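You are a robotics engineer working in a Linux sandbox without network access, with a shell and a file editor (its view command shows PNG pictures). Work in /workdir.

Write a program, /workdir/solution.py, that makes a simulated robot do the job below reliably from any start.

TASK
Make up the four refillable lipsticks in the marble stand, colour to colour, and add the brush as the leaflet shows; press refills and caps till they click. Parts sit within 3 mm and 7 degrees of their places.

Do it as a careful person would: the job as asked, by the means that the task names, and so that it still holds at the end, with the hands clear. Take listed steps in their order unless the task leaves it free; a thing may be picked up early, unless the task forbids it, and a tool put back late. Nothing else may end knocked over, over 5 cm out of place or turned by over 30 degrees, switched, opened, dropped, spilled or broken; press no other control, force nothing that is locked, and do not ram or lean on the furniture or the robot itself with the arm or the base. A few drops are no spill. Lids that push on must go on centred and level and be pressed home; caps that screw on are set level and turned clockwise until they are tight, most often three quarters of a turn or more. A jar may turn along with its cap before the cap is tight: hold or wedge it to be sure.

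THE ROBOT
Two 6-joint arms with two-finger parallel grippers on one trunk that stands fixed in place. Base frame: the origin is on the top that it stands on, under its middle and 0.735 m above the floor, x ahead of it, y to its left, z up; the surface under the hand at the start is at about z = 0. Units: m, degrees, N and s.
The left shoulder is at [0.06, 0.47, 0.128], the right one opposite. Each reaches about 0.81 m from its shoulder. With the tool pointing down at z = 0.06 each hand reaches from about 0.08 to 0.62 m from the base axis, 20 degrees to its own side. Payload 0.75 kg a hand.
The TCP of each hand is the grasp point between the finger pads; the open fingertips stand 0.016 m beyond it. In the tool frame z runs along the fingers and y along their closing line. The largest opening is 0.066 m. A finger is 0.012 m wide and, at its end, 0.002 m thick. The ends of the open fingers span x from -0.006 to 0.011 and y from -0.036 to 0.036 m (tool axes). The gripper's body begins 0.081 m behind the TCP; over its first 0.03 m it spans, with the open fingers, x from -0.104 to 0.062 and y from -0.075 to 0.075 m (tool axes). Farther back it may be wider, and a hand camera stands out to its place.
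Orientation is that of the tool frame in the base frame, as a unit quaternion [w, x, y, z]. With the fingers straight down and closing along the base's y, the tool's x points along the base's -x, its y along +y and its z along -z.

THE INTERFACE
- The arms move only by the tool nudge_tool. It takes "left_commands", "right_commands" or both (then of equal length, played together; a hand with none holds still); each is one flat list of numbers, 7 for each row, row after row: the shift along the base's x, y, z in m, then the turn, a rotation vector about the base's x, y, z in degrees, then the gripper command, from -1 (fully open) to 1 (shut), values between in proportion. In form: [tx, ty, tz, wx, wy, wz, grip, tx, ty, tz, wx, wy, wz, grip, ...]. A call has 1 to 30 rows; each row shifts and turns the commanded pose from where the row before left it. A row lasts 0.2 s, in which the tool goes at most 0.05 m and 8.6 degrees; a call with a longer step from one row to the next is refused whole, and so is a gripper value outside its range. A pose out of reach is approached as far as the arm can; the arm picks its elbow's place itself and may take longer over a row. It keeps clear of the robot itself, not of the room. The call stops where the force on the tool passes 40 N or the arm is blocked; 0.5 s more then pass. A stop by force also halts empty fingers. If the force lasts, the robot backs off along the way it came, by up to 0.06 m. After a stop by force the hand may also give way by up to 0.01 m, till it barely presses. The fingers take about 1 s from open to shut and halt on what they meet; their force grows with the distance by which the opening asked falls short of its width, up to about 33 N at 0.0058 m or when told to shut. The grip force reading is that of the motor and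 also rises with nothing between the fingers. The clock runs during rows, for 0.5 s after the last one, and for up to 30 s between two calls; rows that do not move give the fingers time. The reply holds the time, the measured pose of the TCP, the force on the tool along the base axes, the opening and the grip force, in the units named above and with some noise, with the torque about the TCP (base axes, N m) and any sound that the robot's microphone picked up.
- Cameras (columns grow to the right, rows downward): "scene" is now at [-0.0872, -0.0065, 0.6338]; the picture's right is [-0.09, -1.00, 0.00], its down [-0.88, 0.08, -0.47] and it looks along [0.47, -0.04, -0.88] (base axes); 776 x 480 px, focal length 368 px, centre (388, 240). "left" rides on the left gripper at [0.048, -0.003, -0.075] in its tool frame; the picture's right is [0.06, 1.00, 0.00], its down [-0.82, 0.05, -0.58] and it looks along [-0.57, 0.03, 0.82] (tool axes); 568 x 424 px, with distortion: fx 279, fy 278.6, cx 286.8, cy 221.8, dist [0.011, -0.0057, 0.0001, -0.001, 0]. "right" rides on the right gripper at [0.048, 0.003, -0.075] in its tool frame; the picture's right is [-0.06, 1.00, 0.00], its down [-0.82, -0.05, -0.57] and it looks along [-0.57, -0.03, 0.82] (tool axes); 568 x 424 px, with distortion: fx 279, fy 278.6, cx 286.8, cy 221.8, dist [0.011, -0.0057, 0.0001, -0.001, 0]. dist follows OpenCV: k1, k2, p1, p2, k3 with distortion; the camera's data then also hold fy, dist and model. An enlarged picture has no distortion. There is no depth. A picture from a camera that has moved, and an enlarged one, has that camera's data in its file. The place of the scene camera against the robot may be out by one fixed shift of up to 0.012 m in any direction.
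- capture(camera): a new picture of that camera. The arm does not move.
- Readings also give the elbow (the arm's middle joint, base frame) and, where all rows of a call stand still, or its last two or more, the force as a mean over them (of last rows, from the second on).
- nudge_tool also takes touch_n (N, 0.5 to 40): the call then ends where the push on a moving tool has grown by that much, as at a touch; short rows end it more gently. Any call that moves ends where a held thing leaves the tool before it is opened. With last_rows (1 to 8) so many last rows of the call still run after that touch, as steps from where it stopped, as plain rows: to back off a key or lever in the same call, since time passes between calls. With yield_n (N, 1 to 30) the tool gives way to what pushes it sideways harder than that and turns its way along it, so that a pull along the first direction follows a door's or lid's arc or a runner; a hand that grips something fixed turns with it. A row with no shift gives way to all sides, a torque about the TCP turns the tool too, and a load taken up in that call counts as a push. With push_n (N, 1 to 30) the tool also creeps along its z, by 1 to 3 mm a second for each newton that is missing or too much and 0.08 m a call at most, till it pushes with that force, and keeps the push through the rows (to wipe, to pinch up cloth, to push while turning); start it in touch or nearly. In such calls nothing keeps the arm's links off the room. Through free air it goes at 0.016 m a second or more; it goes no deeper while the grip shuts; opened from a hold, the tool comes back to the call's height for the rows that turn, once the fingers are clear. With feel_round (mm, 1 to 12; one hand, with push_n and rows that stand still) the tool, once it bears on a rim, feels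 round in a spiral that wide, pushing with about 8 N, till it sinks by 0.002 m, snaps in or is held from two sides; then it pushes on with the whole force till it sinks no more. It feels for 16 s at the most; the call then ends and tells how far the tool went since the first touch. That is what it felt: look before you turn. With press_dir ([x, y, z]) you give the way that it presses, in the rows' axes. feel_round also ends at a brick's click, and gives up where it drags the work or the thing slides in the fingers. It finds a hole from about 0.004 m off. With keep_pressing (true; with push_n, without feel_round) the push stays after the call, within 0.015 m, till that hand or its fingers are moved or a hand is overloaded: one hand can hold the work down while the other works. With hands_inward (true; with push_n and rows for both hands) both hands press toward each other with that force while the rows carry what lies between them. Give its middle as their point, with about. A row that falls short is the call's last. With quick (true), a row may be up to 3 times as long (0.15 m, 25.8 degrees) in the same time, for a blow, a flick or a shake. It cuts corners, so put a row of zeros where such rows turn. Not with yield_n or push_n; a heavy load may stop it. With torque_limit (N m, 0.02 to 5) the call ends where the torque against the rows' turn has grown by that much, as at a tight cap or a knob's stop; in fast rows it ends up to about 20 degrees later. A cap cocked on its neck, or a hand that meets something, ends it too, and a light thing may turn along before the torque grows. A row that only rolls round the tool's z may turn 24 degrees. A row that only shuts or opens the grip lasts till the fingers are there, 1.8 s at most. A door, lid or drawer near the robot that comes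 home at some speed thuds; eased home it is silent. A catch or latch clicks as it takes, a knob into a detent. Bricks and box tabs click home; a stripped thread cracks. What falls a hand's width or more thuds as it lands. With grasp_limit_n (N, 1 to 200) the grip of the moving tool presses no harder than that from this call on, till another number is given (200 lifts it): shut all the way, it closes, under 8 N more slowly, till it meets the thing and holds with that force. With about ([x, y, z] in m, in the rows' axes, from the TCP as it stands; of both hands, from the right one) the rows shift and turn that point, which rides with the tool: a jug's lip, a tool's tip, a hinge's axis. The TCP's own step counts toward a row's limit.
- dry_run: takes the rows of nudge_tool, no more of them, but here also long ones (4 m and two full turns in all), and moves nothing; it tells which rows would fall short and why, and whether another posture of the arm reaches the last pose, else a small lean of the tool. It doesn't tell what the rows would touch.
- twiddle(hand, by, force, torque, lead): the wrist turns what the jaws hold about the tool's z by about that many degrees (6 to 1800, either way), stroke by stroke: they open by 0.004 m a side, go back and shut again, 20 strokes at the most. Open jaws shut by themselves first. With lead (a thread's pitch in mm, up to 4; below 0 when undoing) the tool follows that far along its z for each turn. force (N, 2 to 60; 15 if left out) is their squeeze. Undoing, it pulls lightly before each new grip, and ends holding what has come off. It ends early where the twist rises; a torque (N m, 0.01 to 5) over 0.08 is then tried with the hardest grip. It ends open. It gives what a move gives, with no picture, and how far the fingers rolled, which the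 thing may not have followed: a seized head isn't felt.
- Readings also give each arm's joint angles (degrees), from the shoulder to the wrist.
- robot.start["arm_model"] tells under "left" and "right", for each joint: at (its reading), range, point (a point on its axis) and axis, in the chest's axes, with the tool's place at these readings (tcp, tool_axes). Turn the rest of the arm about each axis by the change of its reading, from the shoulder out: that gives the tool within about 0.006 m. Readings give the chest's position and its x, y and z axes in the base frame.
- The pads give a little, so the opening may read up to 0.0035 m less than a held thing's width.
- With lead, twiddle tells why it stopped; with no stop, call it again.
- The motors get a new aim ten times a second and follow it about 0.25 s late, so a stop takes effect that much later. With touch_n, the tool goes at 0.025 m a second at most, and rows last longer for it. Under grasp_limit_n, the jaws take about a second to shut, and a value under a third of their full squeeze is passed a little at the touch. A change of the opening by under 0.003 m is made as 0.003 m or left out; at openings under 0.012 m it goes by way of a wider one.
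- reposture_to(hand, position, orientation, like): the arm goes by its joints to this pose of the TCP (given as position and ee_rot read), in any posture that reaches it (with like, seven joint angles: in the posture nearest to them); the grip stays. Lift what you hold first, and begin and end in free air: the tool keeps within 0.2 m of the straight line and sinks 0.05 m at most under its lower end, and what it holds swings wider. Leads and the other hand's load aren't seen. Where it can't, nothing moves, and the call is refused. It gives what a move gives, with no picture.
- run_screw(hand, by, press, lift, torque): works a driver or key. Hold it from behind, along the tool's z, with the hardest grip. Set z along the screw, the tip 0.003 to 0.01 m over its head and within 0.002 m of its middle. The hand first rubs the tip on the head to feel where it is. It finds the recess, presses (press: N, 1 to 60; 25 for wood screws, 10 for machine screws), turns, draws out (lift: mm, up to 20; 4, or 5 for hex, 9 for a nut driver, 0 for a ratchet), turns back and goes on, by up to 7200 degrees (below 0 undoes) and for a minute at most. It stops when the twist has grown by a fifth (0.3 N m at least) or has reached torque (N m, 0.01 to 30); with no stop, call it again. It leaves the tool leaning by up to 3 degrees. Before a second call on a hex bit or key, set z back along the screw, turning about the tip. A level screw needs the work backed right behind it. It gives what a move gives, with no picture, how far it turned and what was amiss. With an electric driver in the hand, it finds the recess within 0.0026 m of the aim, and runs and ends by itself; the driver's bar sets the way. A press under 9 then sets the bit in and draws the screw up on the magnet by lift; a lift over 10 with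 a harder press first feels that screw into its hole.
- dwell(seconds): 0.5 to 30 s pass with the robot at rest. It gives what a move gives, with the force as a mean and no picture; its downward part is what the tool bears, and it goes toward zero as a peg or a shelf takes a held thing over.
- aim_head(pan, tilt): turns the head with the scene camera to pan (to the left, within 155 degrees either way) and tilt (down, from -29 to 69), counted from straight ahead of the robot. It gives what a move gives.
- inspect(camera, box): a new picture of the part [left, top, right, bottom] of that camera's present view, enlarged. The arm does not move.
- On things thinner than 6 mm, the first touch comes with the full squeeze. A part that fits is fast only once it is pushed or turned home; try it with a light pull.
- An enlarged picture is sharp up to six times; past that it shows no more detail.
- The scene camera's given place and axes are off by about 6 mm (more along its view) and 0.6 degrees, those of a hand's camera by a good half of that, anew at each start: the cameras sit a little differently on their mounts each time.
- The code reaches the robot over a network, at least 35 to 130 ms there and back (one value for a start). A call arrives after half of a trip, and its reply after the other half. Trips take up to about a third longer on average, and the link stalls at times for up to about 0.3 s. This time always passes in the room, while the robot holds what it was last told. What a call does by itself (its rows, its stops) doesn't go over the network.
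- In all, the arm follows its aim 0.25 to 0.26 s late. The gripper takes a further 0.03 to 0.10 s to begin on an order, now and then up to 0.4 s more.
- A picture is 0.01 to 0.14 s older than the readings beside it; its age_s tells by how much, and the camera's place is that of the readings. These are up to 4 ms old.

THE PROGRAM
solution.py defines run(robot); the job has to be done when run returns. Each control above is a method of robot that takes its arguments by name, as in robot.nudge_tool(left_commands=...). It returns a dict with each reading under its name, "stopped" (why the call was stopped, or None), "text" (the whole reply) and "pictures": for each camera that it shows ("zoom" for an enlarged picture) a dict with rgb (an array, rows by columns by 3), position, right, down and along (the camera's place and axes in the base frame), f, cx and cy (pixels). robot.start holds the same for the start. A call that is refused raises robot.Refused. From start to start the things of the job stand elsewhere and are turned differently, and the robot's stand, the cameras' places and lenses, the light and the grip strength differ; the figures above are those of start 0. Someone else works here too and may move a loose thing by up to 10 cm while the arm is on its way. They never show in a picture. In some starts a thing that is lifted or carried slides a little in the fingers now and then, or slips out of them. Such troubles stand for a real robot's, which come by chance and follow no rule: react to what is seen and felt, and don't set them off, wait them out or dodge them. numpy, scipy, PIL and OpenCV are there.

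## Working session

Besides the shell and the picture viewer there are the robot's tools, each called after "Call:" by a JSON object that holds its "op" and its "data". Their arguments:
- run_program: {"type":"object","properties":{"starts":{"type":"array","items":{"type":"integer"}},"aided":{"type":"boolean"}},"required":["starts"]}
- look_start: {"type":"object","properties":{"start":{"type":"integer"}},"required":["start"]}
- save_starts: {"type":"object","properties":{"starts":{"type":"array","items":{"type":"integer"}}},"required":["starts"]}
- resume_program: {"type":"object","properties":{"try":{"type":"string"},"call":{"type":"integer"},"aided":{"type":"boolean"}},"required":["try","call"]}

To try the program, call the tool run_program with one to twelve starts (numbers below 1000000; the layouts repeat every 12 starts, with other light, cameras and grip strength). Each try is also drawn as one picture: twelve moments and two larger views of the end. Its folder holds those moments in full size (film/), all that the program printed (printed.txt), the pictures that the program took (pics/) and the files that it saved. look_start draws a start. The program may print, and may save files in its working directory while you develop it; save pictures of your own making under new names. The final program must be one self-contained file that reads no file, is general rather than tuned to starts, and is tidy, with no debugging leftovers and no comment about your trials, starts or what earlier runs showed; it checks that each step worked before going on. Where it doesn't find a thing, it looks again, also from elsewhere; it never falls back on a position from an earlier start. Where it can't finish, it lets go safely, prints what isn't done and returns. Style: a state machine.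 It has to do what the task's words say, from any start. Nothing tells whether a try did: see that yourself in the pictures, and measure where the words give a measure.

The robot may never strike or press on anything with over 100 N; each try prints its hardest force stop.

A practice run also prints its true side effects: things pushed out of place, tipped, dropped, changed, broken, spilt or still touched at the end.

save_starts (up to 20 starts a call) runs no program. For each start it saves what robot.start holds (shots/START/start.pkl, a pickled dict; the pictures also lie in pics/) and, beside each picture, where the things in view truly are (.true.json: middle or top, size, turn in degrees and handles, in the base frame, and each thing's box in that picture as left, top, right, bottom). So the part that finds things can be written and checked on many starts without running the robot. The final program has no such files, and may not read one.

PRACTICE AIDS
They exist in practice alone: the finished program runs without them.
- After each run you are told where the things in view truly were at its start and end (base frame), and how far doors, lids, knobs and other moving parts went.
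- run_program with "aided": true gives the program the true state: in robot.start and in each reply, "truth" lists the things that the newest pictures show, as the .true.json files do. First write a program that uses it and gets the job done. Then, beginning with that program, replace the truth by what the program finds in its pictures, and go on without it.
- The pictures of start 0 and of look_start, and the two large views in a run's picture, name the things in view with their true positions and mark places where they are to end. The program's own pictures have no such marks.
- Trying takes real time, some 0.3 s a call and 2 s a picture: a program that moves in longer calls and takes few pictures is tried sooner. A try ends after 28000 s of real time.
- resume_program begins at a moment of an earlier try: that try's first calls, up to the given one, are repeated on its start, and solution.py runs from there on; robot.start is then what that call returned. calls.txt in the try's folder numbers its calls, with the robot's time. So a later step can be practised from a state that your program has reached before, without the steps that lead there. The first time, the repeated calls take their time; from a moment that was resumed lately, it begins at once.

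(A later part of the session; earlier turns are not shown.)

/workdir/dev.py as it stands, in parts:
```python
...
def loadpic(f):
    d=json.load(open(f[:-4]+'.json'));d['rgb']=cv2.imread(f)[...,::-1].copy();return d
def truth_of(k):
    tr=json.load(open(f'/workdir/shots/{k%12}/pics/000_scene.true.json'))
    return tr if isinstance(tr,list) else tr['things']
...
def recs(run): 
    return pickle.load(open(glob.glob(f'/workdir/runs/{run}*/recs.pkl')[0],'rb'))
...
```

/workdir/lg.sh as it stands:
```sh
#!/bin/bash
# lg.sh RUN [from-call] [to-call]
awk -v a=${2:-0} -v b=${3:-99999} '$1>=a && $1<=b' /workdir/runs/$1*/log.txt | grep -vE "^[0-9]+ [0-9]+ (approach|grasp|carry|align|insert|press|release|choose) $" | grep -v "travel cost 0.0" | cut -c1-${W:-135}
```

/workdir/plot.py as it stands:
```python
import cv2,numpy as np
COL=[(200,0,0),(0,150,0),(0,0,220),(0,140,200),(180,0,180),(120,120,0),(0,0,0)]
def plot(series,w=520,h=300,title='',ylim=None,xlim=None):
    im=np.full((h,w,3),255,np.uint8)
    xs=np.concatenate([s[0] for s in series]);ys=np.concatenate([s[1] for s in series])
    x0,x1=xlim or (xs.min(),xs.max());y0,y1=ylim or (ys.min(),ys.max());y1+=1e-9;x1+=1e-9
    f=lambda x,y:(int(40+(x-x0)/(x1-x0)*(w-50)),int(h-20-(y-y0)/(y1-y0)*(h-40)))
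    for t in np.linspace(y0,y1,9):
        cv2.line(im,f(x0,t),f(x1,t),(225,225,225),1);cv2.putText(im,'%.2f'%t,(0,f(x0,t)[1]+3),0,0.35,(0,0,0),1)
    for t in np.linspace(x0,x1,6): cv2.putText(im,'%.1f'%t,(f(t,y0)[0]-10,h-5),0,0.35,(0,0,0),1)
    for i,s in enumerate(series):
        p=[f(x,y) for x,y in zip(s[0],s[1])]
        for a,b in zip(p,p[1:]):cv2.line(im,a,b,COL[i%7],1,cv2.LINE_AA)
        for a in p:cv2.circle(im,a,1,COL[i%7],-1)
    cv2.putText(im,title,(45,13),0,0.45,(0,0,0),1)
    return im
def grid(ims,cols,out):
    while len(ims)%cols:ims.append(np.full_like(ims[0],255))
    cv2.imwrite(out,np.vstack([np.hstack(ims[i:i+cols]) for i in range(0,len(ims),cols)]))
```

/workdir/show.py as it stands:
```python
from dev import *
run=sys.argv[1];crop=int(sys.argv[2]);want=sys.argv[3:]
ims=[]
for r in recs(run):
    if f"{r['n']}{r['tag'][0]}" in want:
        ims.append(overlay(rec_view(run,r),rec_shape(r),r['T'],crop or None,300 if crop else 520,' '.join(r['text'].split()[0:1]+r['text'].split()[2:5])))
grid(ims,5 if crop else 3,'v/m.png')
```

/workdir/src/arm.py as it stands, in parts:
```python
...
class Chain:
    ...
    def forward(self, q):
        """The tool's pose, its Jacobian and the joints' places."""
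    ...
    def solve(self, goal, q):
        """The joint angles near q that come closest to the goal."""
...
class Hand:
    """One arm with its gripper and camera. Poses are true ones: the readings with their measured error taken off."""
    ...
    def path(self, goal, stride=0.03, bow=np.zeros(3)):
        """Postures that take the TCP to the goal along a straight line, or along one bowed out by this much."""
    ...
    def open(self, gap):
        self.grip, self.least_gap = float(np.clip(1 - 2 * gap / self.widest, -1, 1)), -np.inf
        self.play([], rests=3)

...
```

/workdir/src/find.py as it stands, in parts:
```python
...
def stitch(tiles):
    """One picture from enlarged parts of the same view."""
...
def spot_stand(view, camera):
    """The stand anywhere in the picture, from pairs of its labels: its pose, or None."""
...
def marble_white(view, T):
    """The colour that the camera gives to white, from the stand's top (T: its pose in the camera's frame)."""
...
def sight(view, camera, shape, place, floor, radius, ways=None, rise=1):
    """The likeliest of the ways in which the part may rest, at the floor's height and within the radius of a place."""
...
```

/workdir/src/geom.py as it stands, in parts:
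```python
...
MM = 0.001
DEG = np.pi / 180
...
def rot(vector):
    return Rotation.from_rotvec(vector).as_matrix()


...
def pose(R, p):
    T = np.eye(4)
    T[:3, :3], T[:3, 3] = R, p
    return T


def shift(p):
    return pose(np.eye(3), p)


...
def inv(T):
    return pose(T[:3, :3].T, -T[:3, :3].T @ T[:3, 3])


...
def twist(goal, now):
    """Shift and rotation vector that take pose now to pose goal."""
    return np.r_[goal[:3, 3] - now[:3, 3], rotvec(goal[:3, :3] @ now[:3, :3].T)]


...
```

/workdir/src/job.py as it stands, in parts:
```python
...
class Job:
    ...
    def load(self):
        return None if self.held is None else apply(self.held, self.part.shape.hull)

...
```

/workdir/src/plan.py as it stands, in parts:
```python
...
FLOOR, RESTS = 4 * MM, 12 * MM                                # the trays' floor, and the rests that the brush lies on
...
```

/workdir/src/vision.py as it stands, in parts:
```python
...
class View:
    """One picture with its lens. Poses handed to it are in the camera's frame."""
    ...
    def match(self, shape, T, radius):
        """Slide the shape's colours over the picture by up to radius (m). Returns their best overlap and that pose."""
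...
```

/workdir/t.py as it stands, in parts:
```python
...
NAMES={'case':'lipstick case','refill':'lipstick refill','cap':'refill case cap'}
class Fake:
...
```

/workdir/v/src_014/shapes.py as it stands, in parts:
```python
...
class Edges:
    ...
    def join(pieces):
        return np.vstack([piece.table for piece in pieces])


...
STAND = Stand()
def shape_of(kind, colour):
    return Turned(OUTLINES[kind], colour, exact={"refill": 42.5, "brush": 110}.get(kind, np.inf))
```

View /workdir/v/m1.png

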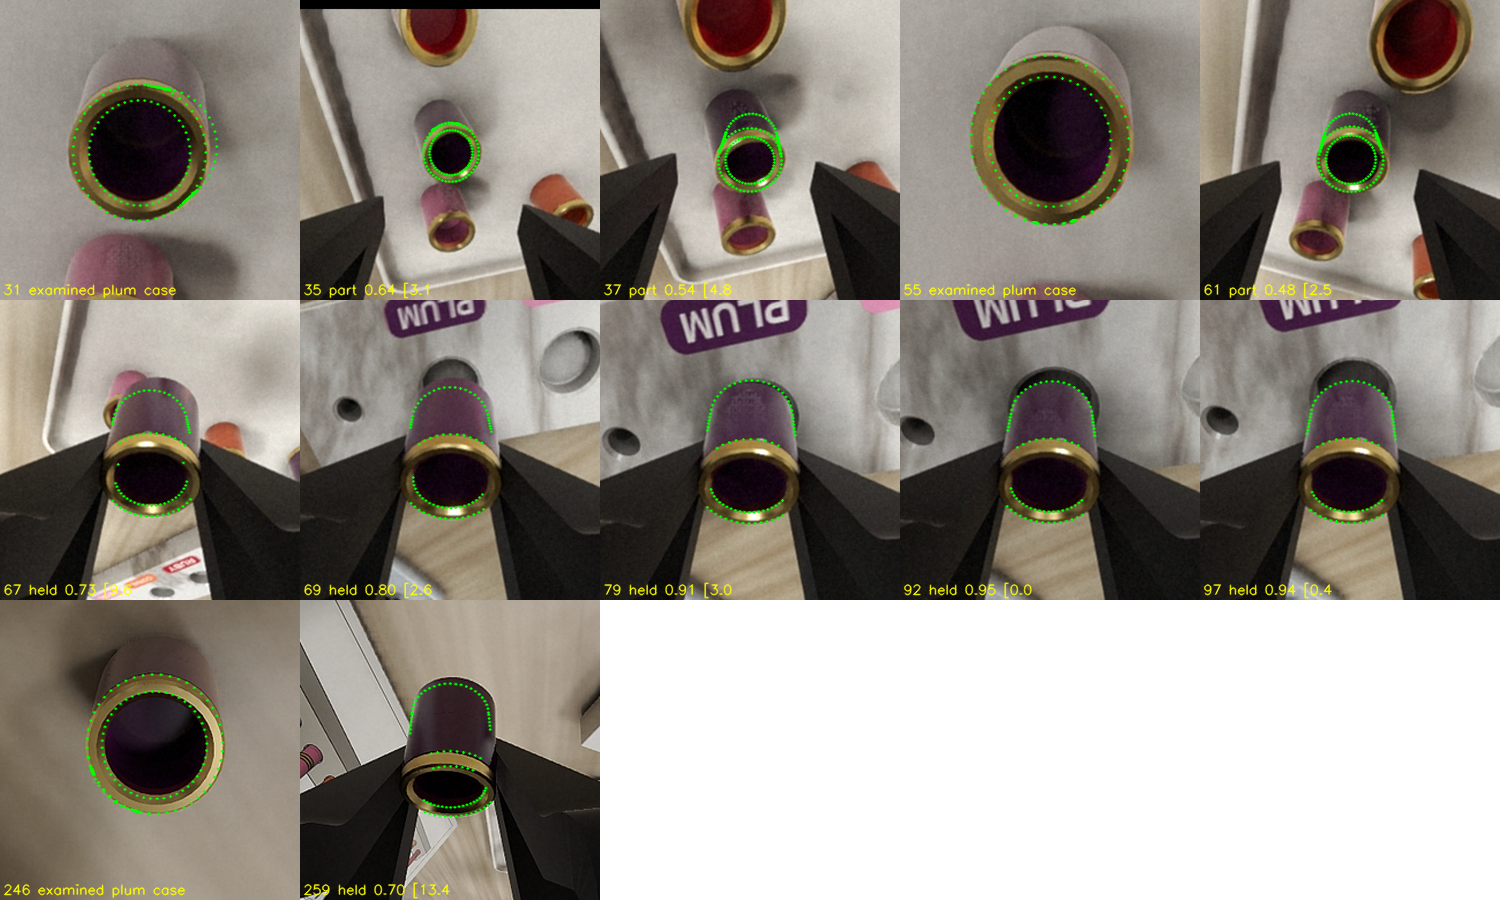

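View /workdir/v/m.png

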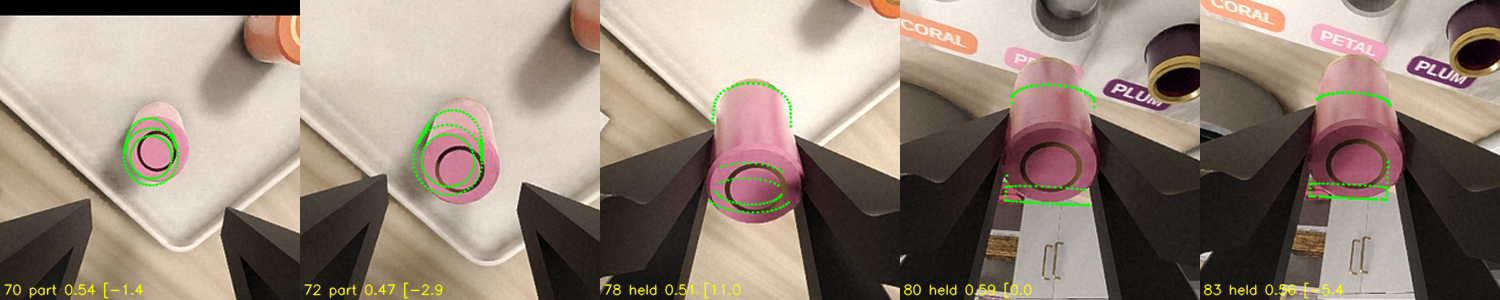

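```bash
cd /workdir && export OMP_NUM_THREADS=1; ./lg.sh 016_start5 12 12 | grep found; cat > sv.py <<'EOF'
# offline survey test: first mosaic of each run
from dev import *
from t import Fake, NAMES
def mosaics(d):
    fs=sorted(glob.glob(d+'/pics/*_zoom.png'),key=lambda f:int(os.path.basename(f).split('_')[0]))
    fs=[f for f in fs if json.load(open(f[:-4]+'.json'))['cx']>-1e9 and cv2.imread(f).shape[1]==776]
    return [fs[i:i+4] for i in range(0,len(fs)-3,4)]
def prep(files):
    pic=stitch([loadpic(f) for f in files]);v=View(pic);st=spot_stand(v,v.given)
    if st is None: return None,None,None
    return View(pic,marble_white(v,inv(v.given)@st)),shift((STAND.height-st[2,3])*Z)@v.given,st
if __name__=='__main__':
  for d in sys.argv[1:]:
    k=int(d.split('start')[1]);tr=truth_of(k)
    view,cam,st=prep(mosaics(d)[0]);off=np.r_[st[:2,3]-tr[0]['centre'][:2],0]
    out=[]
    for c in range(4):
        row=''
        for true in ('case','cap'):
            t=[t for t in tr if t['name']==NAMES[true]][c];place=np.array(t['centre'])+off
            for kind in ('case','cap'):
                sh=shape_of(kind,c);s,P=sight(view,cam,sh,place,FLOOR,0.35*sh.length+10*MM,[np.eye(4)])
                T=inv(cam)@P
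                row+=' %s%.2f(%.2f)'%('*' if kind==true else ' ',s,view.match(sh,T,MM)[0])
            row+=' |'
        out.append(row)
    print(d);print('\n'.join(out))
EOF
python3 sv.py runs/016_start{5,1,2,4}
```

```text
12 13 found coral cap 0.87 [202.2 250.8 27.2] [-0.0 0.0 1.0] True
12 13 found petal cap 0.86 [264.3 243.9 27.2] [-0.0 0.0 1.0] True
12 13 found coral refill 0.84 [59.7 -255.6 32.1] [-0.0 0.0 1.0] True
12 13 found brush 0.83 [223.9 -289.6 16.6] [0.0 -1.0 -0.0] True
12 13 found coral case 0.81 [140.6 157.4 18.5] [-0.0 -0.0 1.0] True
12 13 found petal refill 0.79 [161.2 -327.3 31.8] [-0.0 0.0 1.0] True
12 13 found ruby refill 0.78 [144.9 -255.7 32.0] [-0.0 0.0 1.0] True
12 13 found ruby cap 0.76 [259.1 157.6 26.9] [-0.0 0.0 1.0] True
12 13 found plum refill 0.73 [74.7 -325.7 32.0] [-0.0 0.0 1.0] True
12 13 found ruby case 0.66 [79.9 252.0 18.1] [-0.0 -0.0 1.0] True
12 13 found plum cap 0.66 [199.0 164.8 26.9] [-0.0 0.0 1.0] True
12 13 found petal case 0.64 [274.5 250.8 19.1] [-0.0 0.0 1.0] True
12 13 found plum case 0.60 [140.2 245.8 18.3] [-0.0 -0.0 1.0] True
runs/016_start5
 *0.66(0.75)  0.34(0.41) |  0.49(0.53) *0.76(0.75) |
 *0.81(0.85)  0.52(0.52) |  0.61(0.61) *0.87(0.83) |
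 *0.63(0.57)  0.40(0.43) |  0.64(0.62) *0.86(0.82) |
 *0.60(0.68)  0.32(0.30) |  0.38(0.43) *0.65(0.66) |
runs/016_start1
 *0.73(0.83)  0.37(0.45) |  0.54(0.59) *0.84(0.83) |
 *0.87(0.90)  0.48(0.49) |  0.58(0.61) *0.88(0.85) |
 *0.70(0.73)  0.48(0.49) |  0.60(0.62) *0.89(0.86) |
 *0.70(0.79)  0.29(0.36) |  0.48(0.51) *0.73(0.74) |
runs/016_start2
 *0.70(0.76)  0.43(0.47) |  0.44(0.46) *0.83(0.81) |
 *0.86(0.85)  0.49(0.53) |  0.44(0.51) *0.87(0.82) |
 *0.52(0.47)  0.41(0.36) |  0.56(0.57) *0.87(0.85) |
 *0.72(0.77)  0.39(0.40) |  0.45(0.44) *0.74(0.74) |
runs/016_start4
 *0.69(0.74)  0.46(0.46) |  0.48(0.53) *0.84(0.78) |
 *0.85(0.84)  0.57(0.56) |  0.61(0.58) *0.82(0.80) |
 *0.62(0.54)  0.47(0.46) |  0.62(0.58) *0.88(0.83) |
 *0.68(0.75)  0.35(0.37) |  0.46(0.44) *0.78(0.73) |
```

```bash
cd /workdir && export OMP_NUM_THREADS=1; cat > mv.py <<'EOF'
from dev import *
d=glob.glob(f'runs/{sys.argv[1]}*')[0];a,b=int(sys.argv[2]),int(sys.argv[3])
M,P=pickle.load(open(d+'/moves.pkl','rb'));R={r['n']:r for r in recs(sys.argv[1]) if r['tag']=='stand'}
f=lambda v:' '.join('%5.2f'%x for x in v)
last=None
for m in M:
    if a<=m['n']<=b:
        n=m['n']+1
        print('%3d c%d way %s want %s | miss %s | slack %s'%(n,m['count'],''.join('+' if w>0 else '-' if w<0 else '0' for w in m['way1']),f((m['want']-m['q0'])[:5]/DEG),f((m['q1']-m['want'])[:5]/DEG),f(m['slack'][:3]/DEG)))
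        if n+1 in R:
            r=R[n+1];true=r['stand']@inv(r['T'])@r['mount'];dq=np.linalg.solve(m['J'],twist(true,r['reading']))
            if last is not None: print('      seen dq change',f((dq-last)/DEG),' pose',f((m['J']@(dq-last))/U))
            last=dq
EOF
python3 mv.py 016_start5 212 270
```

```text
213 c10 way ++-++- want 10.65 47.19 -65.88  9.93 19.89 | miss -0.45  1.76 -0.62  0.84  0.43 | slack  0.55  1.71  0.57
215 c1 way +-+--+ want  1.17 -3.18  5.27 -1.92 -5.20 | miss  0.14  0.12 -0.71 -0.05  0.28 | slack  0.55  1.71  0.57
      seen dq change -0.17 -3.72  7.63  0.75 -6.53 -0.41  pose -1.41  5.88 -3.74 -2.69 -0.05  0.59
217 c2 way ++--++ want  0.01  3.36 -5.49 -0.66  5.07 | miss  0.02 -0.16  0.69 -0.14 -0.51 | slack  0.55  1.72  0.57
218 c1 way ++-+++ want -0.02  0.16 -0.51  0.14  0.32 | miss  0.01  0.19 -0.43  0.19  0.50 | slack  0.55  1.72  0.57
219 c1 way +-+--+ want -0.01 -0.19  0.43 -0.19 -0.50 | miss  0.01 -0.04 -0.13 -0.02 -0.11 | slack  0.55  1.72  0.57
220 c1 way +-+-++ want -0.01  0.04  0.13  0.02  0.11 | miss  0.04 -0.11 -0.04 -0.12  0.27 | slack  0.55  1.70  0.63
221 c1 way ++++-+ want -0.04  0.11  0.04  0.12 -0.27 | miss  0.10 -0.01  0.11 -0.11 -0.24 | slack  0.55  1.70  0.63
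222 c1 way -+-++- want -0.10  0.01 -0.11  0.11  0.24 | miss  0.02  0.55 -0.67  0.11  0.08 | slack  0.55  1.71  0.63
223 c1 way --+-+- want -0.02 -0.55  0.67 -0.11 -0.08 | miss -0.00 -0.60  0.53 -0.15  0.01 | slack  0.56  1.71  0.51
      seen dq change -0.25  1.08 -2.52  0.28  2.31 -0.07  pose  1.57 -0.75  2.80  0.75  0.47 -0.05
225 c1 way +-+--- want  0.18 -0.29  1.42  0.05 -1.85 | miss  0.04  0.24 -0.47 -0.17  0.36 | slack  0.56  1.56  0.39
226 c1 way +-++-- want -0.04 -0.23  0.65  0.18 -0.55 | miss  0.04 -0.30  0.64  0.49 -0.57 | slack  0.56  1.56  0.39
227 c1 way ++--+- want -0.04  0.30 -0.64 -0.49  0.57 | miss  0.01 -0.31  0.64 -0.12 -0.19 | slack  0.56  1.56  0.39
228 c1 way ++-++- want -0.01  0.31 -0.64  0.12  0.19 | miss  0.01  0.13 -0.17  0.04  0.26 | slack  0.56  1.70  0.51
      seen dq change  0.40 -0.42  1.11 -0.59 -1.16  0.39  pose -1.85 -0.25 -1.83 -0.28 -0.60  0.08
230 c1 way -+-++- want -0.42  0.26 -0.46  0.60  0.48 | miss -0.02  0.19 -0.27  0.02  0.08 | slack  0.56  1.70  0.51
231 c1 way ---++- want  0.02 -0.21 -0.13 -0.03  0.34 | miss -0.05  0.22 -0.57  0.07  0.45 | slack  0.56  1.70  0.51
232 c1 way --++-- want  0.05 -0.22  0.57 -0.07 -0.45 | miss -0.05 -0.14 -0.05 -0.13 -0.24 | slack  0.56  1.81  0.51
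233 c1 way -++++- want  0.05  0.14  0.05  0.13  0.24 | miss -0.09 -0.17  0.77 -0.04 -0.20 | slack  0.56  1.81  0.53
234 c1 way ++-++- want  0.09  0.17 -0.77  0.04  0.20 | miss -0.07  0.37 -0.43  0.27  0.33 | slack  0.56  1.89  0.53
235 c1 way +-+--- want  0.07 -0.37  0.43 -0.27 -0.33 | miss  0.09 -0.19 -0.62 -0.34 -0.06 | slack  0.59  1.89  0.41
236 c1 way -+++-- want -0.09  0.19  0.62  0.34  0.06 | miss  0.11 -0.02  0.28 -0.09 -0.24 | slack  0.59  1.80  0.53
      seen dq change -0.21  0.26 -0.72  0.22  0.80 -0.08  pose  1.17  0.35  1.26  0.26  0.28  0.04
238 c3 way ++++-- want  0.09  0.02  2.47 -0.04 -2.82 | miss -0.09  0.10 -0.11  0.25  0.39 | slack  0.63  1.81  0.53
239 c1 way +++--- want  0.09 -0.08  0.26 -0.24 -0.57 | miss -0.09  0.15  0.48  0.15 -0.55 | slack  0.63  1.81  0.53
240 c1 way +---+- want  0.09 -0.15 -0.48 -0.15  0.55 | miss  0.16 -0.17 -0.35 -0.24  0.36 | slack  0.63  1.81  0.53
241 c1 way -+++-- want -0.16  0.17  0.35  0.24 -0.36 | miss  0.12 -0.08 -0.01 -0.14 -0.22 | slack  0.63  1.73  0.41
242 c1 way -++++- want -0.12  0.08  0.01  0.14  0.22 | miss -0.17  0.02  0.29  0.42 -0.21 | slack  0.68  1.77  0.41
243 c1 way ++--+- want  0.17 -0.02 -0.29 -0.42  0.21 | miss  0.07  0.02  0.16 -0.38  0.22 | slack  0.68  1.77  0.41
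244 c1 way -+-+-- want -0.07 -0.02 -0.16  0.38 -0.22 | miss  0.07  0.11 -0.31  0.09  0.17 | slack  0.65  1.77  0.47
245 c1 way -+++-- want  0.00  0.14  0.90  0.04 -1.04 | miss -0.23 -0.17  0.00  0.16 -0.39 | slack  0.68  1.77  0.47
247 c5 way +---++ want  0.23 -0.34 -3.97 -0.41  3.88 | miss  0.23  0.03 -1.67 -0.25  0.86 | slack  0.68  1.77  0.47
      seen dq change -0.10 -1.12  2.46  0.29 -2.25 -0.19  pose  0.00  0.80 -1.73 -0.96  0.02  0.16
249 c1 way ++--++ want  0.13  2.15 -3.05 -1.03  3.86 | miss -0.03  0.32 -0.08 -0.02 -0.01 | slack  0.68  1.77  0.47
      seen dq change -0.03  2.10 -4.57 -0.13  3.84  0.12  pose  1.05 -1.94  3.47  1.35  0.21 -0.20
251 c1 way --++-- want -0.21 -3.04  6.07  1.17 -5.85 | miss  0.05 -0.12 -0.45 -0.02  0.14 | slack  0.68  1.77  0.47
      seen dq change  0.04 -2.02  4.46  0.22 -3.67 -0.26  pose -1.60  3.06 -3.81 -1.24 -0.15  0.12
253 c2 way -+--+- want -0.11  1.70 -2.19 -0.14  2.08 | miss  0.06  0.07  0.55  0.19 -0.22 | slack  0.68  1.77  0.47
254 c1 way -+--+- want -0.06 -0.06 -0.37 -0.18  0.04 | miss -0.07  0.45 -0.62  0.19  0.57 | slack  0.68  1.77  0.47
255 c1 way +-+--- want  0.07 -0.45  0.62 -0.19 -0.57 | miss -0.05 -0.47  0.26 -0.24 -0.46 | slack  0.68  1.77  0.47
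256 c1 way ++-++- want  0.05  0.47 -0.26  0.24  0.46 | miss -0.00 -0.19  0.08 -0.01 -0.28 | slack  0.70  1.63  0.37
257 c1 way ++-++- want  0.00  0.19 -0.08  0.01  0.28 | miss  0.06  0.22 -0.07 -0.10  0.21 | slack  0.70  1.72  0.40
258 c1 way +--+-- want -0.06 -0.22  0.07  0.10 -0.21 | miss  0.03  0.16 -0.43  0.17  0.67 | slack  0.70  1.72  0.40
259 c1 way +-+--- want -0.03 -0.16  0.43 -0.17 -0.67 | miss  0.03 -0.33  0.49 -0.04 -0.66 | slack  0.70  1.80  0.40
      seen dq change  0.01  0.94 -2.20 -0.25  1.95  0.20  pose  0.81 -0.89  2.27  0.73 -0.03 -0.03
261 c1 way +-++-- want -0.03 -0.52  1.34  0.26 -0.96 | miss  0.06  0.15 -0.33 -0.25  0.33 | slack  0.70  1.79  0.30
262 c1 way --++-- want -0.06 -0.14  0.51  0.26 -0.52 | miss  0.03 -0.12  0.16  0.27 -0.20 | slack  0.70  1.79  0.30
263 c1 way -+--+- want -0.03  0.12 -0.16 -0.27  0.20 | miss -0.06 -0.07  0.10 -0.04 -0.32 | slack  0.71  1.79  0.30
264 c1 way -+--+- want  0.06  0.07 -0.10  0.04  0.32 | miss -0.13  0.06  0.27  0.05 -0.13 | slack  0.71  1.83  0.34
265 c1 way ++--+- want  0.13 -0.06 -0.27 -0.05  0.13 | miss  0.05  0.07  0.38 -0.13 -0.07 | slack  0.71  1.83  0.34
266 c1 way ++-++- want -0.05 -0.07 -0.38  0.13  0.07 | miss  0.08  0.26 -0.14  0.05  0.42 | slack  0.69  1.83  0.34
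267 c1 way --++-- want -0.08 -0.26  0.14 -0.05 -0.42 | miss -0.03  0.30 -0.57  0.18  0.51 | slack  0.69  1.83  0.34
      seen dq change  0.28 -0.37  1.02 -0.38 -1.07  0.12  pose -1.38 -0.28 -1.79 -0.30 -0.45 -0.05
269 c1 way ---++- want -0.26  0.07 -0.13  0.25  0.27 | miss  0.00 -0.27 -0.31 -0.08 -0.18 | slack  0.68  1.97  0.46
270 c1 way -+-++- want -0.00  0.25  0.02  0.08  0.48 | miss -0.04 -0.04 -0.05 -0.09 -0.39 | slack  0.68  1.97  0.46
271 c1 way -+-++- want  0.04  0.04  0.05  0.09  0.39 | miss -0.06  0.00  0.19 -0.06 -0.31 | slack  0.68  1.99  0.46
```

```bash
cd /workdir && export OMP_NUM_THREADS=1; cat > bl.py <<'EOF'
from dev import *
f=lambda v:' '.join('%5.2f'%x for x in v)
W=1/np.array([MM,MM,MM,.3*DEG,.3*DEG,.3*DEG])
for run in sys.argv[1:]:
  d=glob.glob(f'runs/{run}*')[0]
  M,P=pickle.load(open(d+'/moves.pkl','rb'));R=[r for r in recs(run) if r['tag']=='stand' and r['held'] is not None]
  for hand in ('left','right'):
    rows=[]
    for r in R:
        if r['hand']!=hand: continue
        m=[m for m in M if m['n']<r['n']][-1]
        true=r['stand']@inv(r['T'])@r['mount'];rows.append((r['part'],twist(true,r['reading']),m['way1'],m['J'],m['q1'],r['n'],float(r['text'].split()[3])))
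    A=[];y=[];A2=[]
    for a,b in zip(rows,rows[1:]):
        if a[0]==b[0] and b[5]-a[5]<30 and min(a[6],b[6])>0.6:
            A.append(W[:,None]*b[3]*(b[2]-a[2])/2*DEG);y.append(W*(b[1]-a[1]));A2.append(W[:,None]*b[3]*(b[4]-a[4]))
    if len(y)<2: continue
    n=len(y);A=np.vstack(A);A2=np.vstack(A2);y=np.concatenate(y)
    x=np.linalg.solve(A.T@A+0.5*np.eye(6),A.T@y);res=y-A@x
    x2=np.linalg.solve(A2.T@A2+50*np.eye(6),A2.T@y);res2=y-A2@x2
    print(run,hand,n,'rms',f(y.reshape(-1,6).std(0)),'| backlash',f(x),'res %.2f of %.2f'%(res.std(),y.std()),'| gain',f(x2),'res %.2f'%res2.std())
EOF
python3 bl.py 016_start{1,2,4,5,6,7}
```

```text
016_start1 left 13 rms  0.33  0.24  0.24  0.41  0.70  0.40 | backlash  0.02  0.01  0.01  0.00  0.05  0.03 res 0.44 of 0.44 | gain  0.01 -0.01  0.01  0.04  0.01  0.04 res 0.43
016_start1 right 2 rms  0.30  0.27  0.34  0.04  0.55  0.32 | backlash  0.00  0.00 -0.07  0.00 -0.05  0.16 res 0.51 of 0.55 | gain  0.08  0.00 -0.03  0.03 -0.01 -0.04 res 0.39
016_start2 left 12 rms  0.52  0.19  0.30  0.69  1.13  0.20 | backlash -0.05 -0.01 -0.00  0.08  0.03 -0.09 res 0.59 of 0.61 | gain  0.01 -0.03 -0.01  0.02 -0.00 -0.02 res 0.59
016_start2 right 2 rms  0.07  0.21  0.05  0.22  0.37  0.03 | backlash  0.02  0.00 -0.01  0.01 -0.03  0.08 res 0.28 of 0.29 | gain  0.00 -0.00  0.01  0.01  0.00 -0.00 res 0.27
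016_start4 left 11 rms  0.89  1.22  1.08  2.06  3.61  1.44 | backlash  0.04  0.12  0.13  0.33  0.12  0.15 res 2.03 of 2.08 | gain  0.25  0.09  0.04  0.33  0.05  0.34 res 1.80
016_start4 right 5 rms  0.20  0.43  0.86  0.87  0.78  0.80 | backlash -0.05  0.05  0.13  0.18  0.13  0.31 res 0.59 of 0.72 | gain -0.01  0.03  0.06  0.03  0.06  0.07 res 0.63
016_start5 left 33 rms  0.89  1.15  1.40  2.50  0.97  0.87 | backlash -0.00 -0.00 -0.00  0.01  0.01  0.10 res 1.42 of 1.42 | gain -0.03  0.01  0.04 -0.01  0.04 -0.00 res 1.39
016_start5 right 4 rms  0.45  0.23  0.20  0.40  0.56  0.26 | backlash -0.01 -0.00  0.00 -0.04 -0.05  0.00 res 0.46 of 0.46 | gain  0.06  0.03  0.01  0.00  0.01 -0.04 res 0.42
016_start6 left 6 rms  0.60  0.16  0.19  0.42  1.19  0.58 | backlash  0.05 -0.01 -0.02  0.05 -0.05 -0.06 res 0.64 of 0.67 | gain  0.06 -0.00  0.00  0.08  0.00  0.03 res 0.63
016_start6 right 2 rms  0.08  0.26  0.03  0.03  0.07  0.05 | backlash  0.00  0.00 -0.02  0.01 -0.08 -0.03 res 0.13 of 0.16 | gain  0.00 -0.00 -0.01  0.00 -0.01 -0.00 res 0.14
016_start7 left 25 rms  0.28  0.27  0.23  0.42  0.40  0.60 | backlash -0.01  0.01  0.04  0.04  0.03 -0.01 res 0.38 of 0.39 | gain -0.02  0.02  0.00 -0.04 -0.00 -0.07 res 0.38
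016_start7 right 16 rms  0.42  0.48  0.67  0.88  1.73  0.31 | backlash  0.06  0.07 -0.01  0.25  0.10  0.02 res 0.83 of 0.89 | gain  0.08  0.06  0.01  0.11  0.05  0.04 res 0.77
```

```bash
cd /workdir && export OMP_NUM_THREADS=1; python3 show.py 016_start5 0 214s 216s 224s 248s 250s 252s; ./lg.sh 016_start4 179 230 | grep -E "stand|foot|held" | cut -c1-100 | head -30
```

```text
190 278 held 0.90 [1.0 -0.1 -0.7 0.3 0.2 0.1]
192 284 held 0.84 [0.1 -0.1 0.0 0.1 0.2 0.0]
192 284 stand 0.91
192 284 foot [-1.1 1.8 65.1] [1.2 1.8 65.7] tilt 2.7
197 288 held 0.88 [0.1 0.0 -0.1 -0.1 -0.0 -0.0]
197 288 stand 0.90
197 288 foot [-0.2 0.0 62.1] [-0.0 0.5 61.7] tilt 0.1
209 303 held 0.88 [-0.8 -0.0 -0.3 0.0 -1.7 0.0]
209 303 stand 0.86
209 303 foot [-0.4 -3.0 70.9] [0.5 -2.7 71.2] tilt 1.4
217 310 held 0.88 [0.0 0.0 0.1 -0.0 0.0 -0.0]
217 310 stand 0.89
217 310 foot [-0.1 1.3 63.9] [-0.3 1.8 63.7] tilt 0.2
220 313 held 0.90 [-0.0 0.0 -0.1 -0.0 -0.1 -0.0]
220 313 stand 0.86
220 313 foot [-0.0 -0.1 62.0] [0.1 -0.6 62.2] tilt 0.2
```

View /workdir/v/m.png

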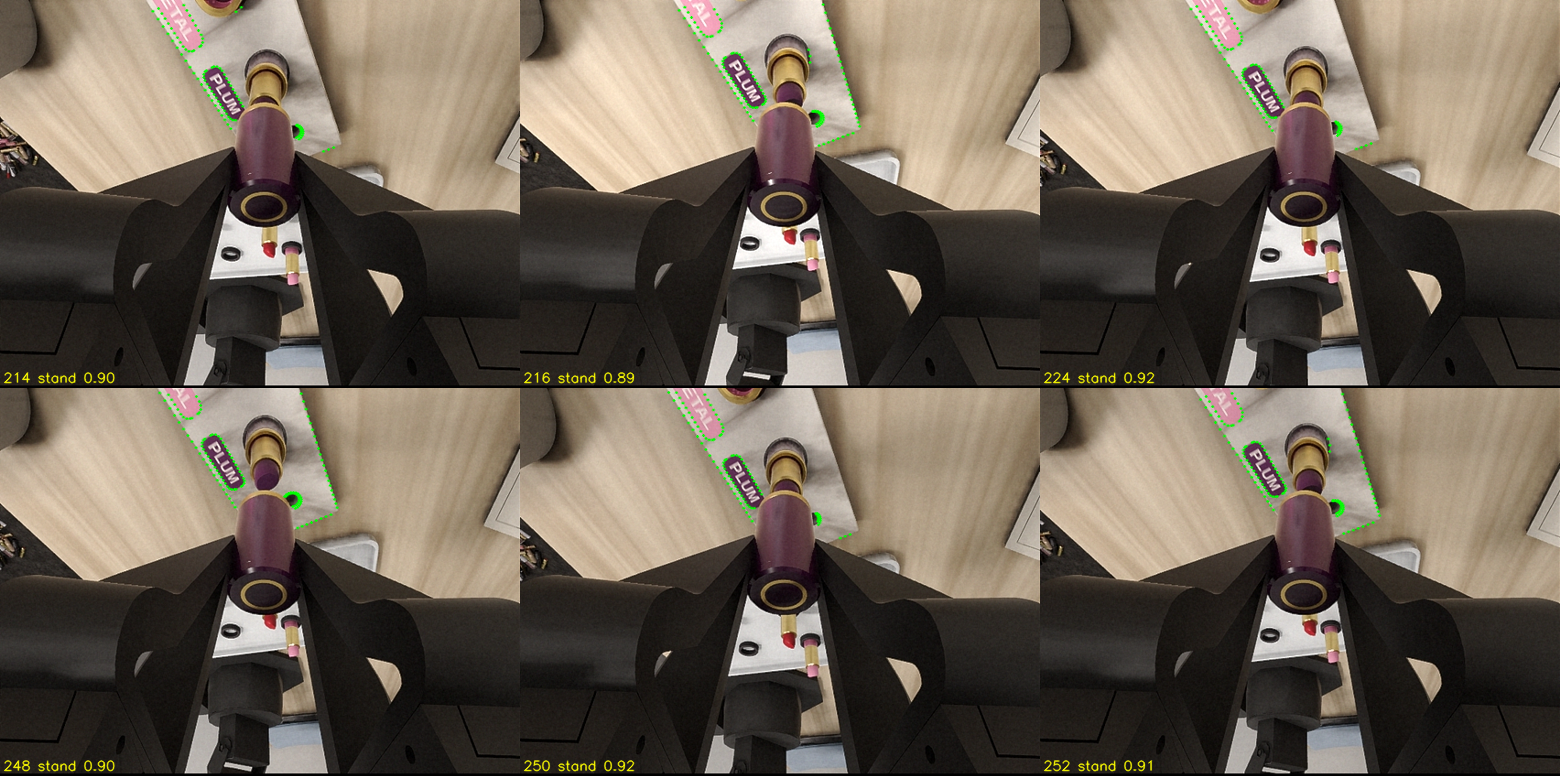

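```bash
cd /workdir && export OMP_NUM_THREADS=1; cat > fr.py <<'EOF'
from dev import *
from t import Fake
def series(run,hand):
    d=glob.glob(f'runs/{run}*')[0];k=int(d.split('start')[1])
    M,P=pickle.load(open(d+'/moves.pkl','rb'));H=Hand(Fake(k%12),hand);out=[];C=None
    for p in P:
        if p['hand']!=hand: continue
        if C is None: C=p['T0'].copy()
        for s in p['steps']: C=pose(rot(s[3:])@C[:3,:3],C[:3,3]+s[:3])
        if p['stopped']: C=p['T1'].copy()
        qc=H.chain.solve(C,p['q1']);out.append(dict(p,qc=qc,J=H.chain.forward(p['q1'])[1]))
    return out
if __name__=='__main__':
    f=lambda v:' '.join('%5.2f'%x for x in v)
    S=series(sys.argv[1],sys.argv[2])
    for a,b in zip(S,S[1:]):
        if int(sys.argv[3])<=b['n']<=int(sys.argv[4]):
            print('%3d r%d dcmd %s | dq %s | e %s | f %s'%(b['n']+1,len(b['steps']),f((b['qc']-a['qc'])[:5]/DEG),f((b['q1']-a['q1'])[:5]/DEG),f((b['qc']-b['q1'])[:5]/DEG),f(b['f'])))
EOF
python3 fr.py 016_start5 left 214 268
```

```text
215 r1 dcmd  1.53 -3.32  3.05 -3.58 -4.15 | dq  1.31 -3.06  4.56 -1.97 -4.93 | e  1.85 -20.85 26.56  0.31 -27.27 | f  2.30 -9.20  1.00
217 r2 dcmd -0.12  3.51 -3.19 -0.65  3.91 | dq  0.03  3.21 -4.80 -0.80  4.56 | e  1.70 -20.55 28.17  0.46 -27.93 | f -1.40  8.90 -1.50
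218 r1 dcmd  0.01  0.09 -0.35  0.37  0.23 | dq -0.00  0.36 -0.95  0.33  0.82 | e  1.72 -20.82 28.76  0.49 -28.51 | f -2.10  9.50 -1.70
219 r1 dcmd  0.00 -1.46  0.10 -0.51 -0.14 | dq  0.00 -0.24  0.30 -0.22 -0.61 | e  1.72 -22.04 28.55  0.20 -28.05 | f  3.10 -7.60  0.00
220 r1 dcmd -0.00 -0.03  0.09  0.00  0.27 | dq  0.03 -0.07  0.09 -0.09  0.38 | e  1.69 -22.01 28.55  0.29 -28.15 | f  2.00 -4.20 -1.20
221 r1 dcmd  0.01  1.52  0.69  0.43 -0.74 | dq  0.05  0.10  0.15  0.00 -0.52 | e  1.64 -20.59 29.10  0.72 -28.38 | f  0.30  0.50  1.80
222 r1 dcmd -0.83 -0.05 -0.54  0.67  0.24 | dq -0.08  0.56 -0.78  0.22  0.32 | e  0.89 -21.20 29.34  1.17 -28.46 | f  0.50 -3.20  1.00
223 r1 dcmd -0.02 -1.81  0.06 -0.43  0.66 | dq -0.02 -1.15  1.20 -0.25 -0.07 | e  0.89 -21.86 28.20  0.99 -27.72 | f  1.20 -9.80  1.30
225 r1 dcmd  0.82  0.03  1.05 -0.02 -1.91 | dq  0.23 -0.05  0.95 -0.12 -1.49 | e  1.48 -21.78 28.31  1.08 -28.15 | f  2.90 -9.80  0.80
226 r1 dcmd  0.04 -0.12  0.45  0.39 -0.47 | dq -0.01 -0.52  1.29  0.66 -1.12 | e  1.53 -21.37 27.47  0.81 -27.50 | f  3.10 -10.30  1.40
227 r1 dcmd -0.08  1.43 -0.17 -0.64  0.26 | dq -0.03 -0.01 -0.00 -0.61  0.38 | e  1.48 -19.93 27.30  0.78 -27.62 | f -1.10  2.80  0.20
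228 r1 dcmd  0.02  0.23 -0.41  0.35  0.03 | dq -0.00  0.44 -0.81  0.16  0.45 | e  1.50 -20.14 27.70  0.97 -28.04 | f -2.10  9.00 -1.90
230 r1 dcmd -1.00  0.12 -0.24  0.68  0.40 | dq -0.44  0.45 -0.73  0.62  0.55 | e  0.94 -20.46 28.19  1.04 -28.19 | f -2.70  8.10 -2.40
231 r1 dcmd  0.01 -1.59 -0.82 -0.10  0.70 | dq -0.03  0.01 -0.70  0.04  0.79 | e  0.98 -22.06 28.06  0.89 -28.29 | f -1.00 -0.60 -2.30
232 r1 dcmd  0.01 -0.11  0.78 -0.01 -0.37 | dq -0.00 -0.36  0.52 -0.20 -0.69 | e  0.99 -21.81 28.33  1.09 -27.97 | f  2.50 -9.10  0.30
233 r1 dcmd -0.01  1.55  0.72  0.24  0.07 | dq -0.04 -0.03  0.82  0.09  0.04 | e  1.02 -20.23 28.22  1.23 -27.94 | f -0.80  2.90 -0.20
234 r1 dcmd  0.68  0.14 -1.01  0.03 -0.07 | dq  0.02  0.54 -1.20  0.31  0.53 | e  1.68 -20.63 28.41  0.95 -28.54 | f -1.60  8.30 -1.50
235 r1 dcmd  0.07 -1.76 -0.18 -0.61  0.07 | dq  0.16 -0.56 -0.19 -0.60 -0.40 | e  1.59 -21.83 28.43  0.94 -28.07 | f  2.00 -9.40  0.50
236 r1 dcmd -0.71  1.61  1.23  0.73 -0.22 | dq  0.02  0.16  0.90  0.24 -0.17 | e  0.86 -20.38 28.75  1.43 -28.12 | f  0.10 -0.40  1.80
238 r3 dcmd  0.78  0.41  2.03  0.17 -2.76 | dq  0.00  0.12  2.37  0.21 -2.42 | e  1.64 -20.10 28.42  1.39 -28.45 | f  0.30 -1.40  2.00
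239 r1 dcmd  0.05  0.08  0.22 -0.40 -0.60 | dq -0.00  0.07  0.74 -0.10 -1.12 | e  1.70 -20.09 27.90  1.09 -27.93 | f  1.60 -3.60  3.50
240 r1 dcmd  0.09 -1.65 -1.57 -0.27  0.90 | dq  0.25 -0.32 -0.83 -0.38  0.91 | e  1.53 -21.42 27.16  1.20 -27.94 | f  0.80 -2.70 -1.20
241 r1 dcmd -0.81  1.58  1.33  0.60 -0.71 | dq -0.04  0.09  0.34  0.09 -0.57 | e  0.76 -19.93 28.15  1.71 -28.08 | f  0.10 -1.10  2.10
242 r1 dcmd -0.12  0.02  0.03  0.15  0.35 | dq -0.29  0.10  0.30  0.56  0.01 | e  0.93 -20.01 27.88  1.30 -27.73 | f  0.10 -2.30  2.20
243 r1 dcmd  0.84  0.01 -0.61 -0.69  0.12 | dq  0.24 -0.00 -0.13 -0.80  0.43 | e  1.53 -20.00 27.40  1.41 -28.04 | f -2.40  7.30 -1.30
244 r1 dcmd -0.71  0.02 -0.09  0.65 -0.42 | dq -0.00  0.09 -0.48  0.47 -0.05 | e  0.82 -20.07 27.79  1.60 -28.41 | f -2.00  5.50 -0.90
245 r1 dcmd  0.00  0.24  1.19  0.15 -0.95 | dq -0.23 -0.03  0.91  0.20 -1.43 | e  1.05 -19.81 28.07  1.55 -27.93 | f  1.10 -5.50  8.40
246 r4 dcmd  0.00 -0.33 -0.96 -0.19  1.28 | dq -0.07 -0.03  0.06  0.02  0.97 | e  1.12 -20.10 27.05  1.34 -27.62 | f -1.20  6.10 -0.40
247 r5 dcmd  1.00 -2.02 -4.69 -1.40  4.11 | dq  0.46 -0.31 -5.64 -0.66  4.74 | e  1.67 -21.81 28.00  0.61 -28.24 | f -0.20  0.40 -2.50
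249 r1 dcmd  0.13  2.63 -1.05 -1.44  3.14 | dq  0.10  2.47 -3.13 -1.05  3.85 | e  1.69 -21.65 30.08  0.22 -28.95 | f -1.20  7.90 -1.60
251 r1 dcmd -0.91 -3.09  3.57  2.00 -4.69 | dq -0.16 -3.16  5.62  1.15 -5.71 | e  0.94 -21.59 28.03  1.06 -27.92 | f  2.20 -10.80  0.90
253 r2 dcmd -0.21  2.54 -0.91 -0.19  1.37 | dq -0.05  1.77 -1.64  0.05  1.85 | e  0.78 -20.82 28.77  0.83 -28.40 | f -2.60  6.40 -1.70
254 r1 dcmd -0.08 -0.01 -0.28 -0.19 -0.03 | dq -0.13  0.39 -0.99  0.01  0.60 | e  0.83 -21.22 29.47  0.63 -29.04 | f -3.10  8.50 -1.30
255 r1 dcmd  0.80 -1.67  0.00 -0.33 -0.14 | dq  0.02 -0.93  0.88 -0.43 -1.02 | e  1.62 -21.96 28.60  0.73 -28.15 | f  3.00 -9.10  1.40
256 r1 dcmd  0.05  1.63  0.25  0.56  0.14 | dq  0.04  0.28 -0.18  0.23  0.18 | e  1.62 -20.61 29.03  1.06 -28.19 | f -0.10  1.50  0.70
257 r1 dcmd -0.00  0.12  0.00  0.02  0.27 | dq  0.06  0.41 -0.14 -0.09  0.49 | e  1.56 -20.90 29.17  1.16 -28.40 | f -0.90  5.20 -1.10
258 r1 dcmd  0.01 -1.53 -0.70  0.08 -0.02 | dq -0.03 -0.06 -0.36  0.27  0.45 | e  1.60 -22.37 28.83  0.97 -28.88 | f  0.10  0.20 -2.20
259 r1 dcmd -0.01 -0.04  0.61 -0.40 -0.56 | dq  0.00 -0.49  0.91 -0.21 -1.32 | e  1.58 -21.92 28.53  0.79 -28.12 | f  2.80 -10.50  1.70
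261 r1 dcmd  0.05 -0.30  0.90  0.48 -0.75 | dq  0.03 -0.37  1.00  0.01 -0.63 | e  1.60 -21.84 28.42  1.26 -28.24 | f  2.20 -11.30  0.00
262 r1 dcmd -0.77 -0.07  0.41  0.31 -0.48 | dq -0.03 -0.26  0.67  0.52 -0.72 | e  0.86 -21.66 28.15  1.05 -28.01 | f  1.90 -8.00 -0.60
263 r1 dcmd -0.08  1.53  0.30 -0.40 -0.07 | dq -0.09  0.06 -0.07 -0.30 -0.12 | e  0.87 -20.18 28.52  0.95 -27.95 | f  0.20 -0.30  1.30
264 r1 dcmd -0.01  0.01 -0.06 -0.00  0.34 | dq -0.07  0.13  0.17  0.09  0.19 | e  0.94 -20.29 28.29  0.86 -27.80 | f -1.40  2.40 -0.40
265 r1 dcmd  0.88  0.01 -0.26 -0.09  0.11 | dq  0.18  0.00  0.11 -0.18  0.06 | e  1.64 -20.28 27.91  0.95 -27.75 | f  0.00  3.60  0.00
266 r1 dcmd  0.02 -0.01 -0.31  0.35 -0.00 | dq  0.03  0.19 -0.52  0.18  0.49 | e  1.63 -20.48 28.13  1.12 -28.25 | f -1.10  8.60 -1.60
267 r1 dcmd -0.78 -1.63 -0.34 -0.07 -0.16 | dq -0.11  0.04 -0.43  0.13  0.09 | e  0.95 -22.16 28.22  0.92 -28.49 | f -0.70 -1.10 -2.50
269 r1 dcmd -0.27 -0.05 -0.46  0.27  0.30 | dq -0.26 -0.20 -0.44  0.16  0.09 | e  0.94 -22.01 28.19  1.03 -28.28 | f -0.50  0.10 -3.30
```

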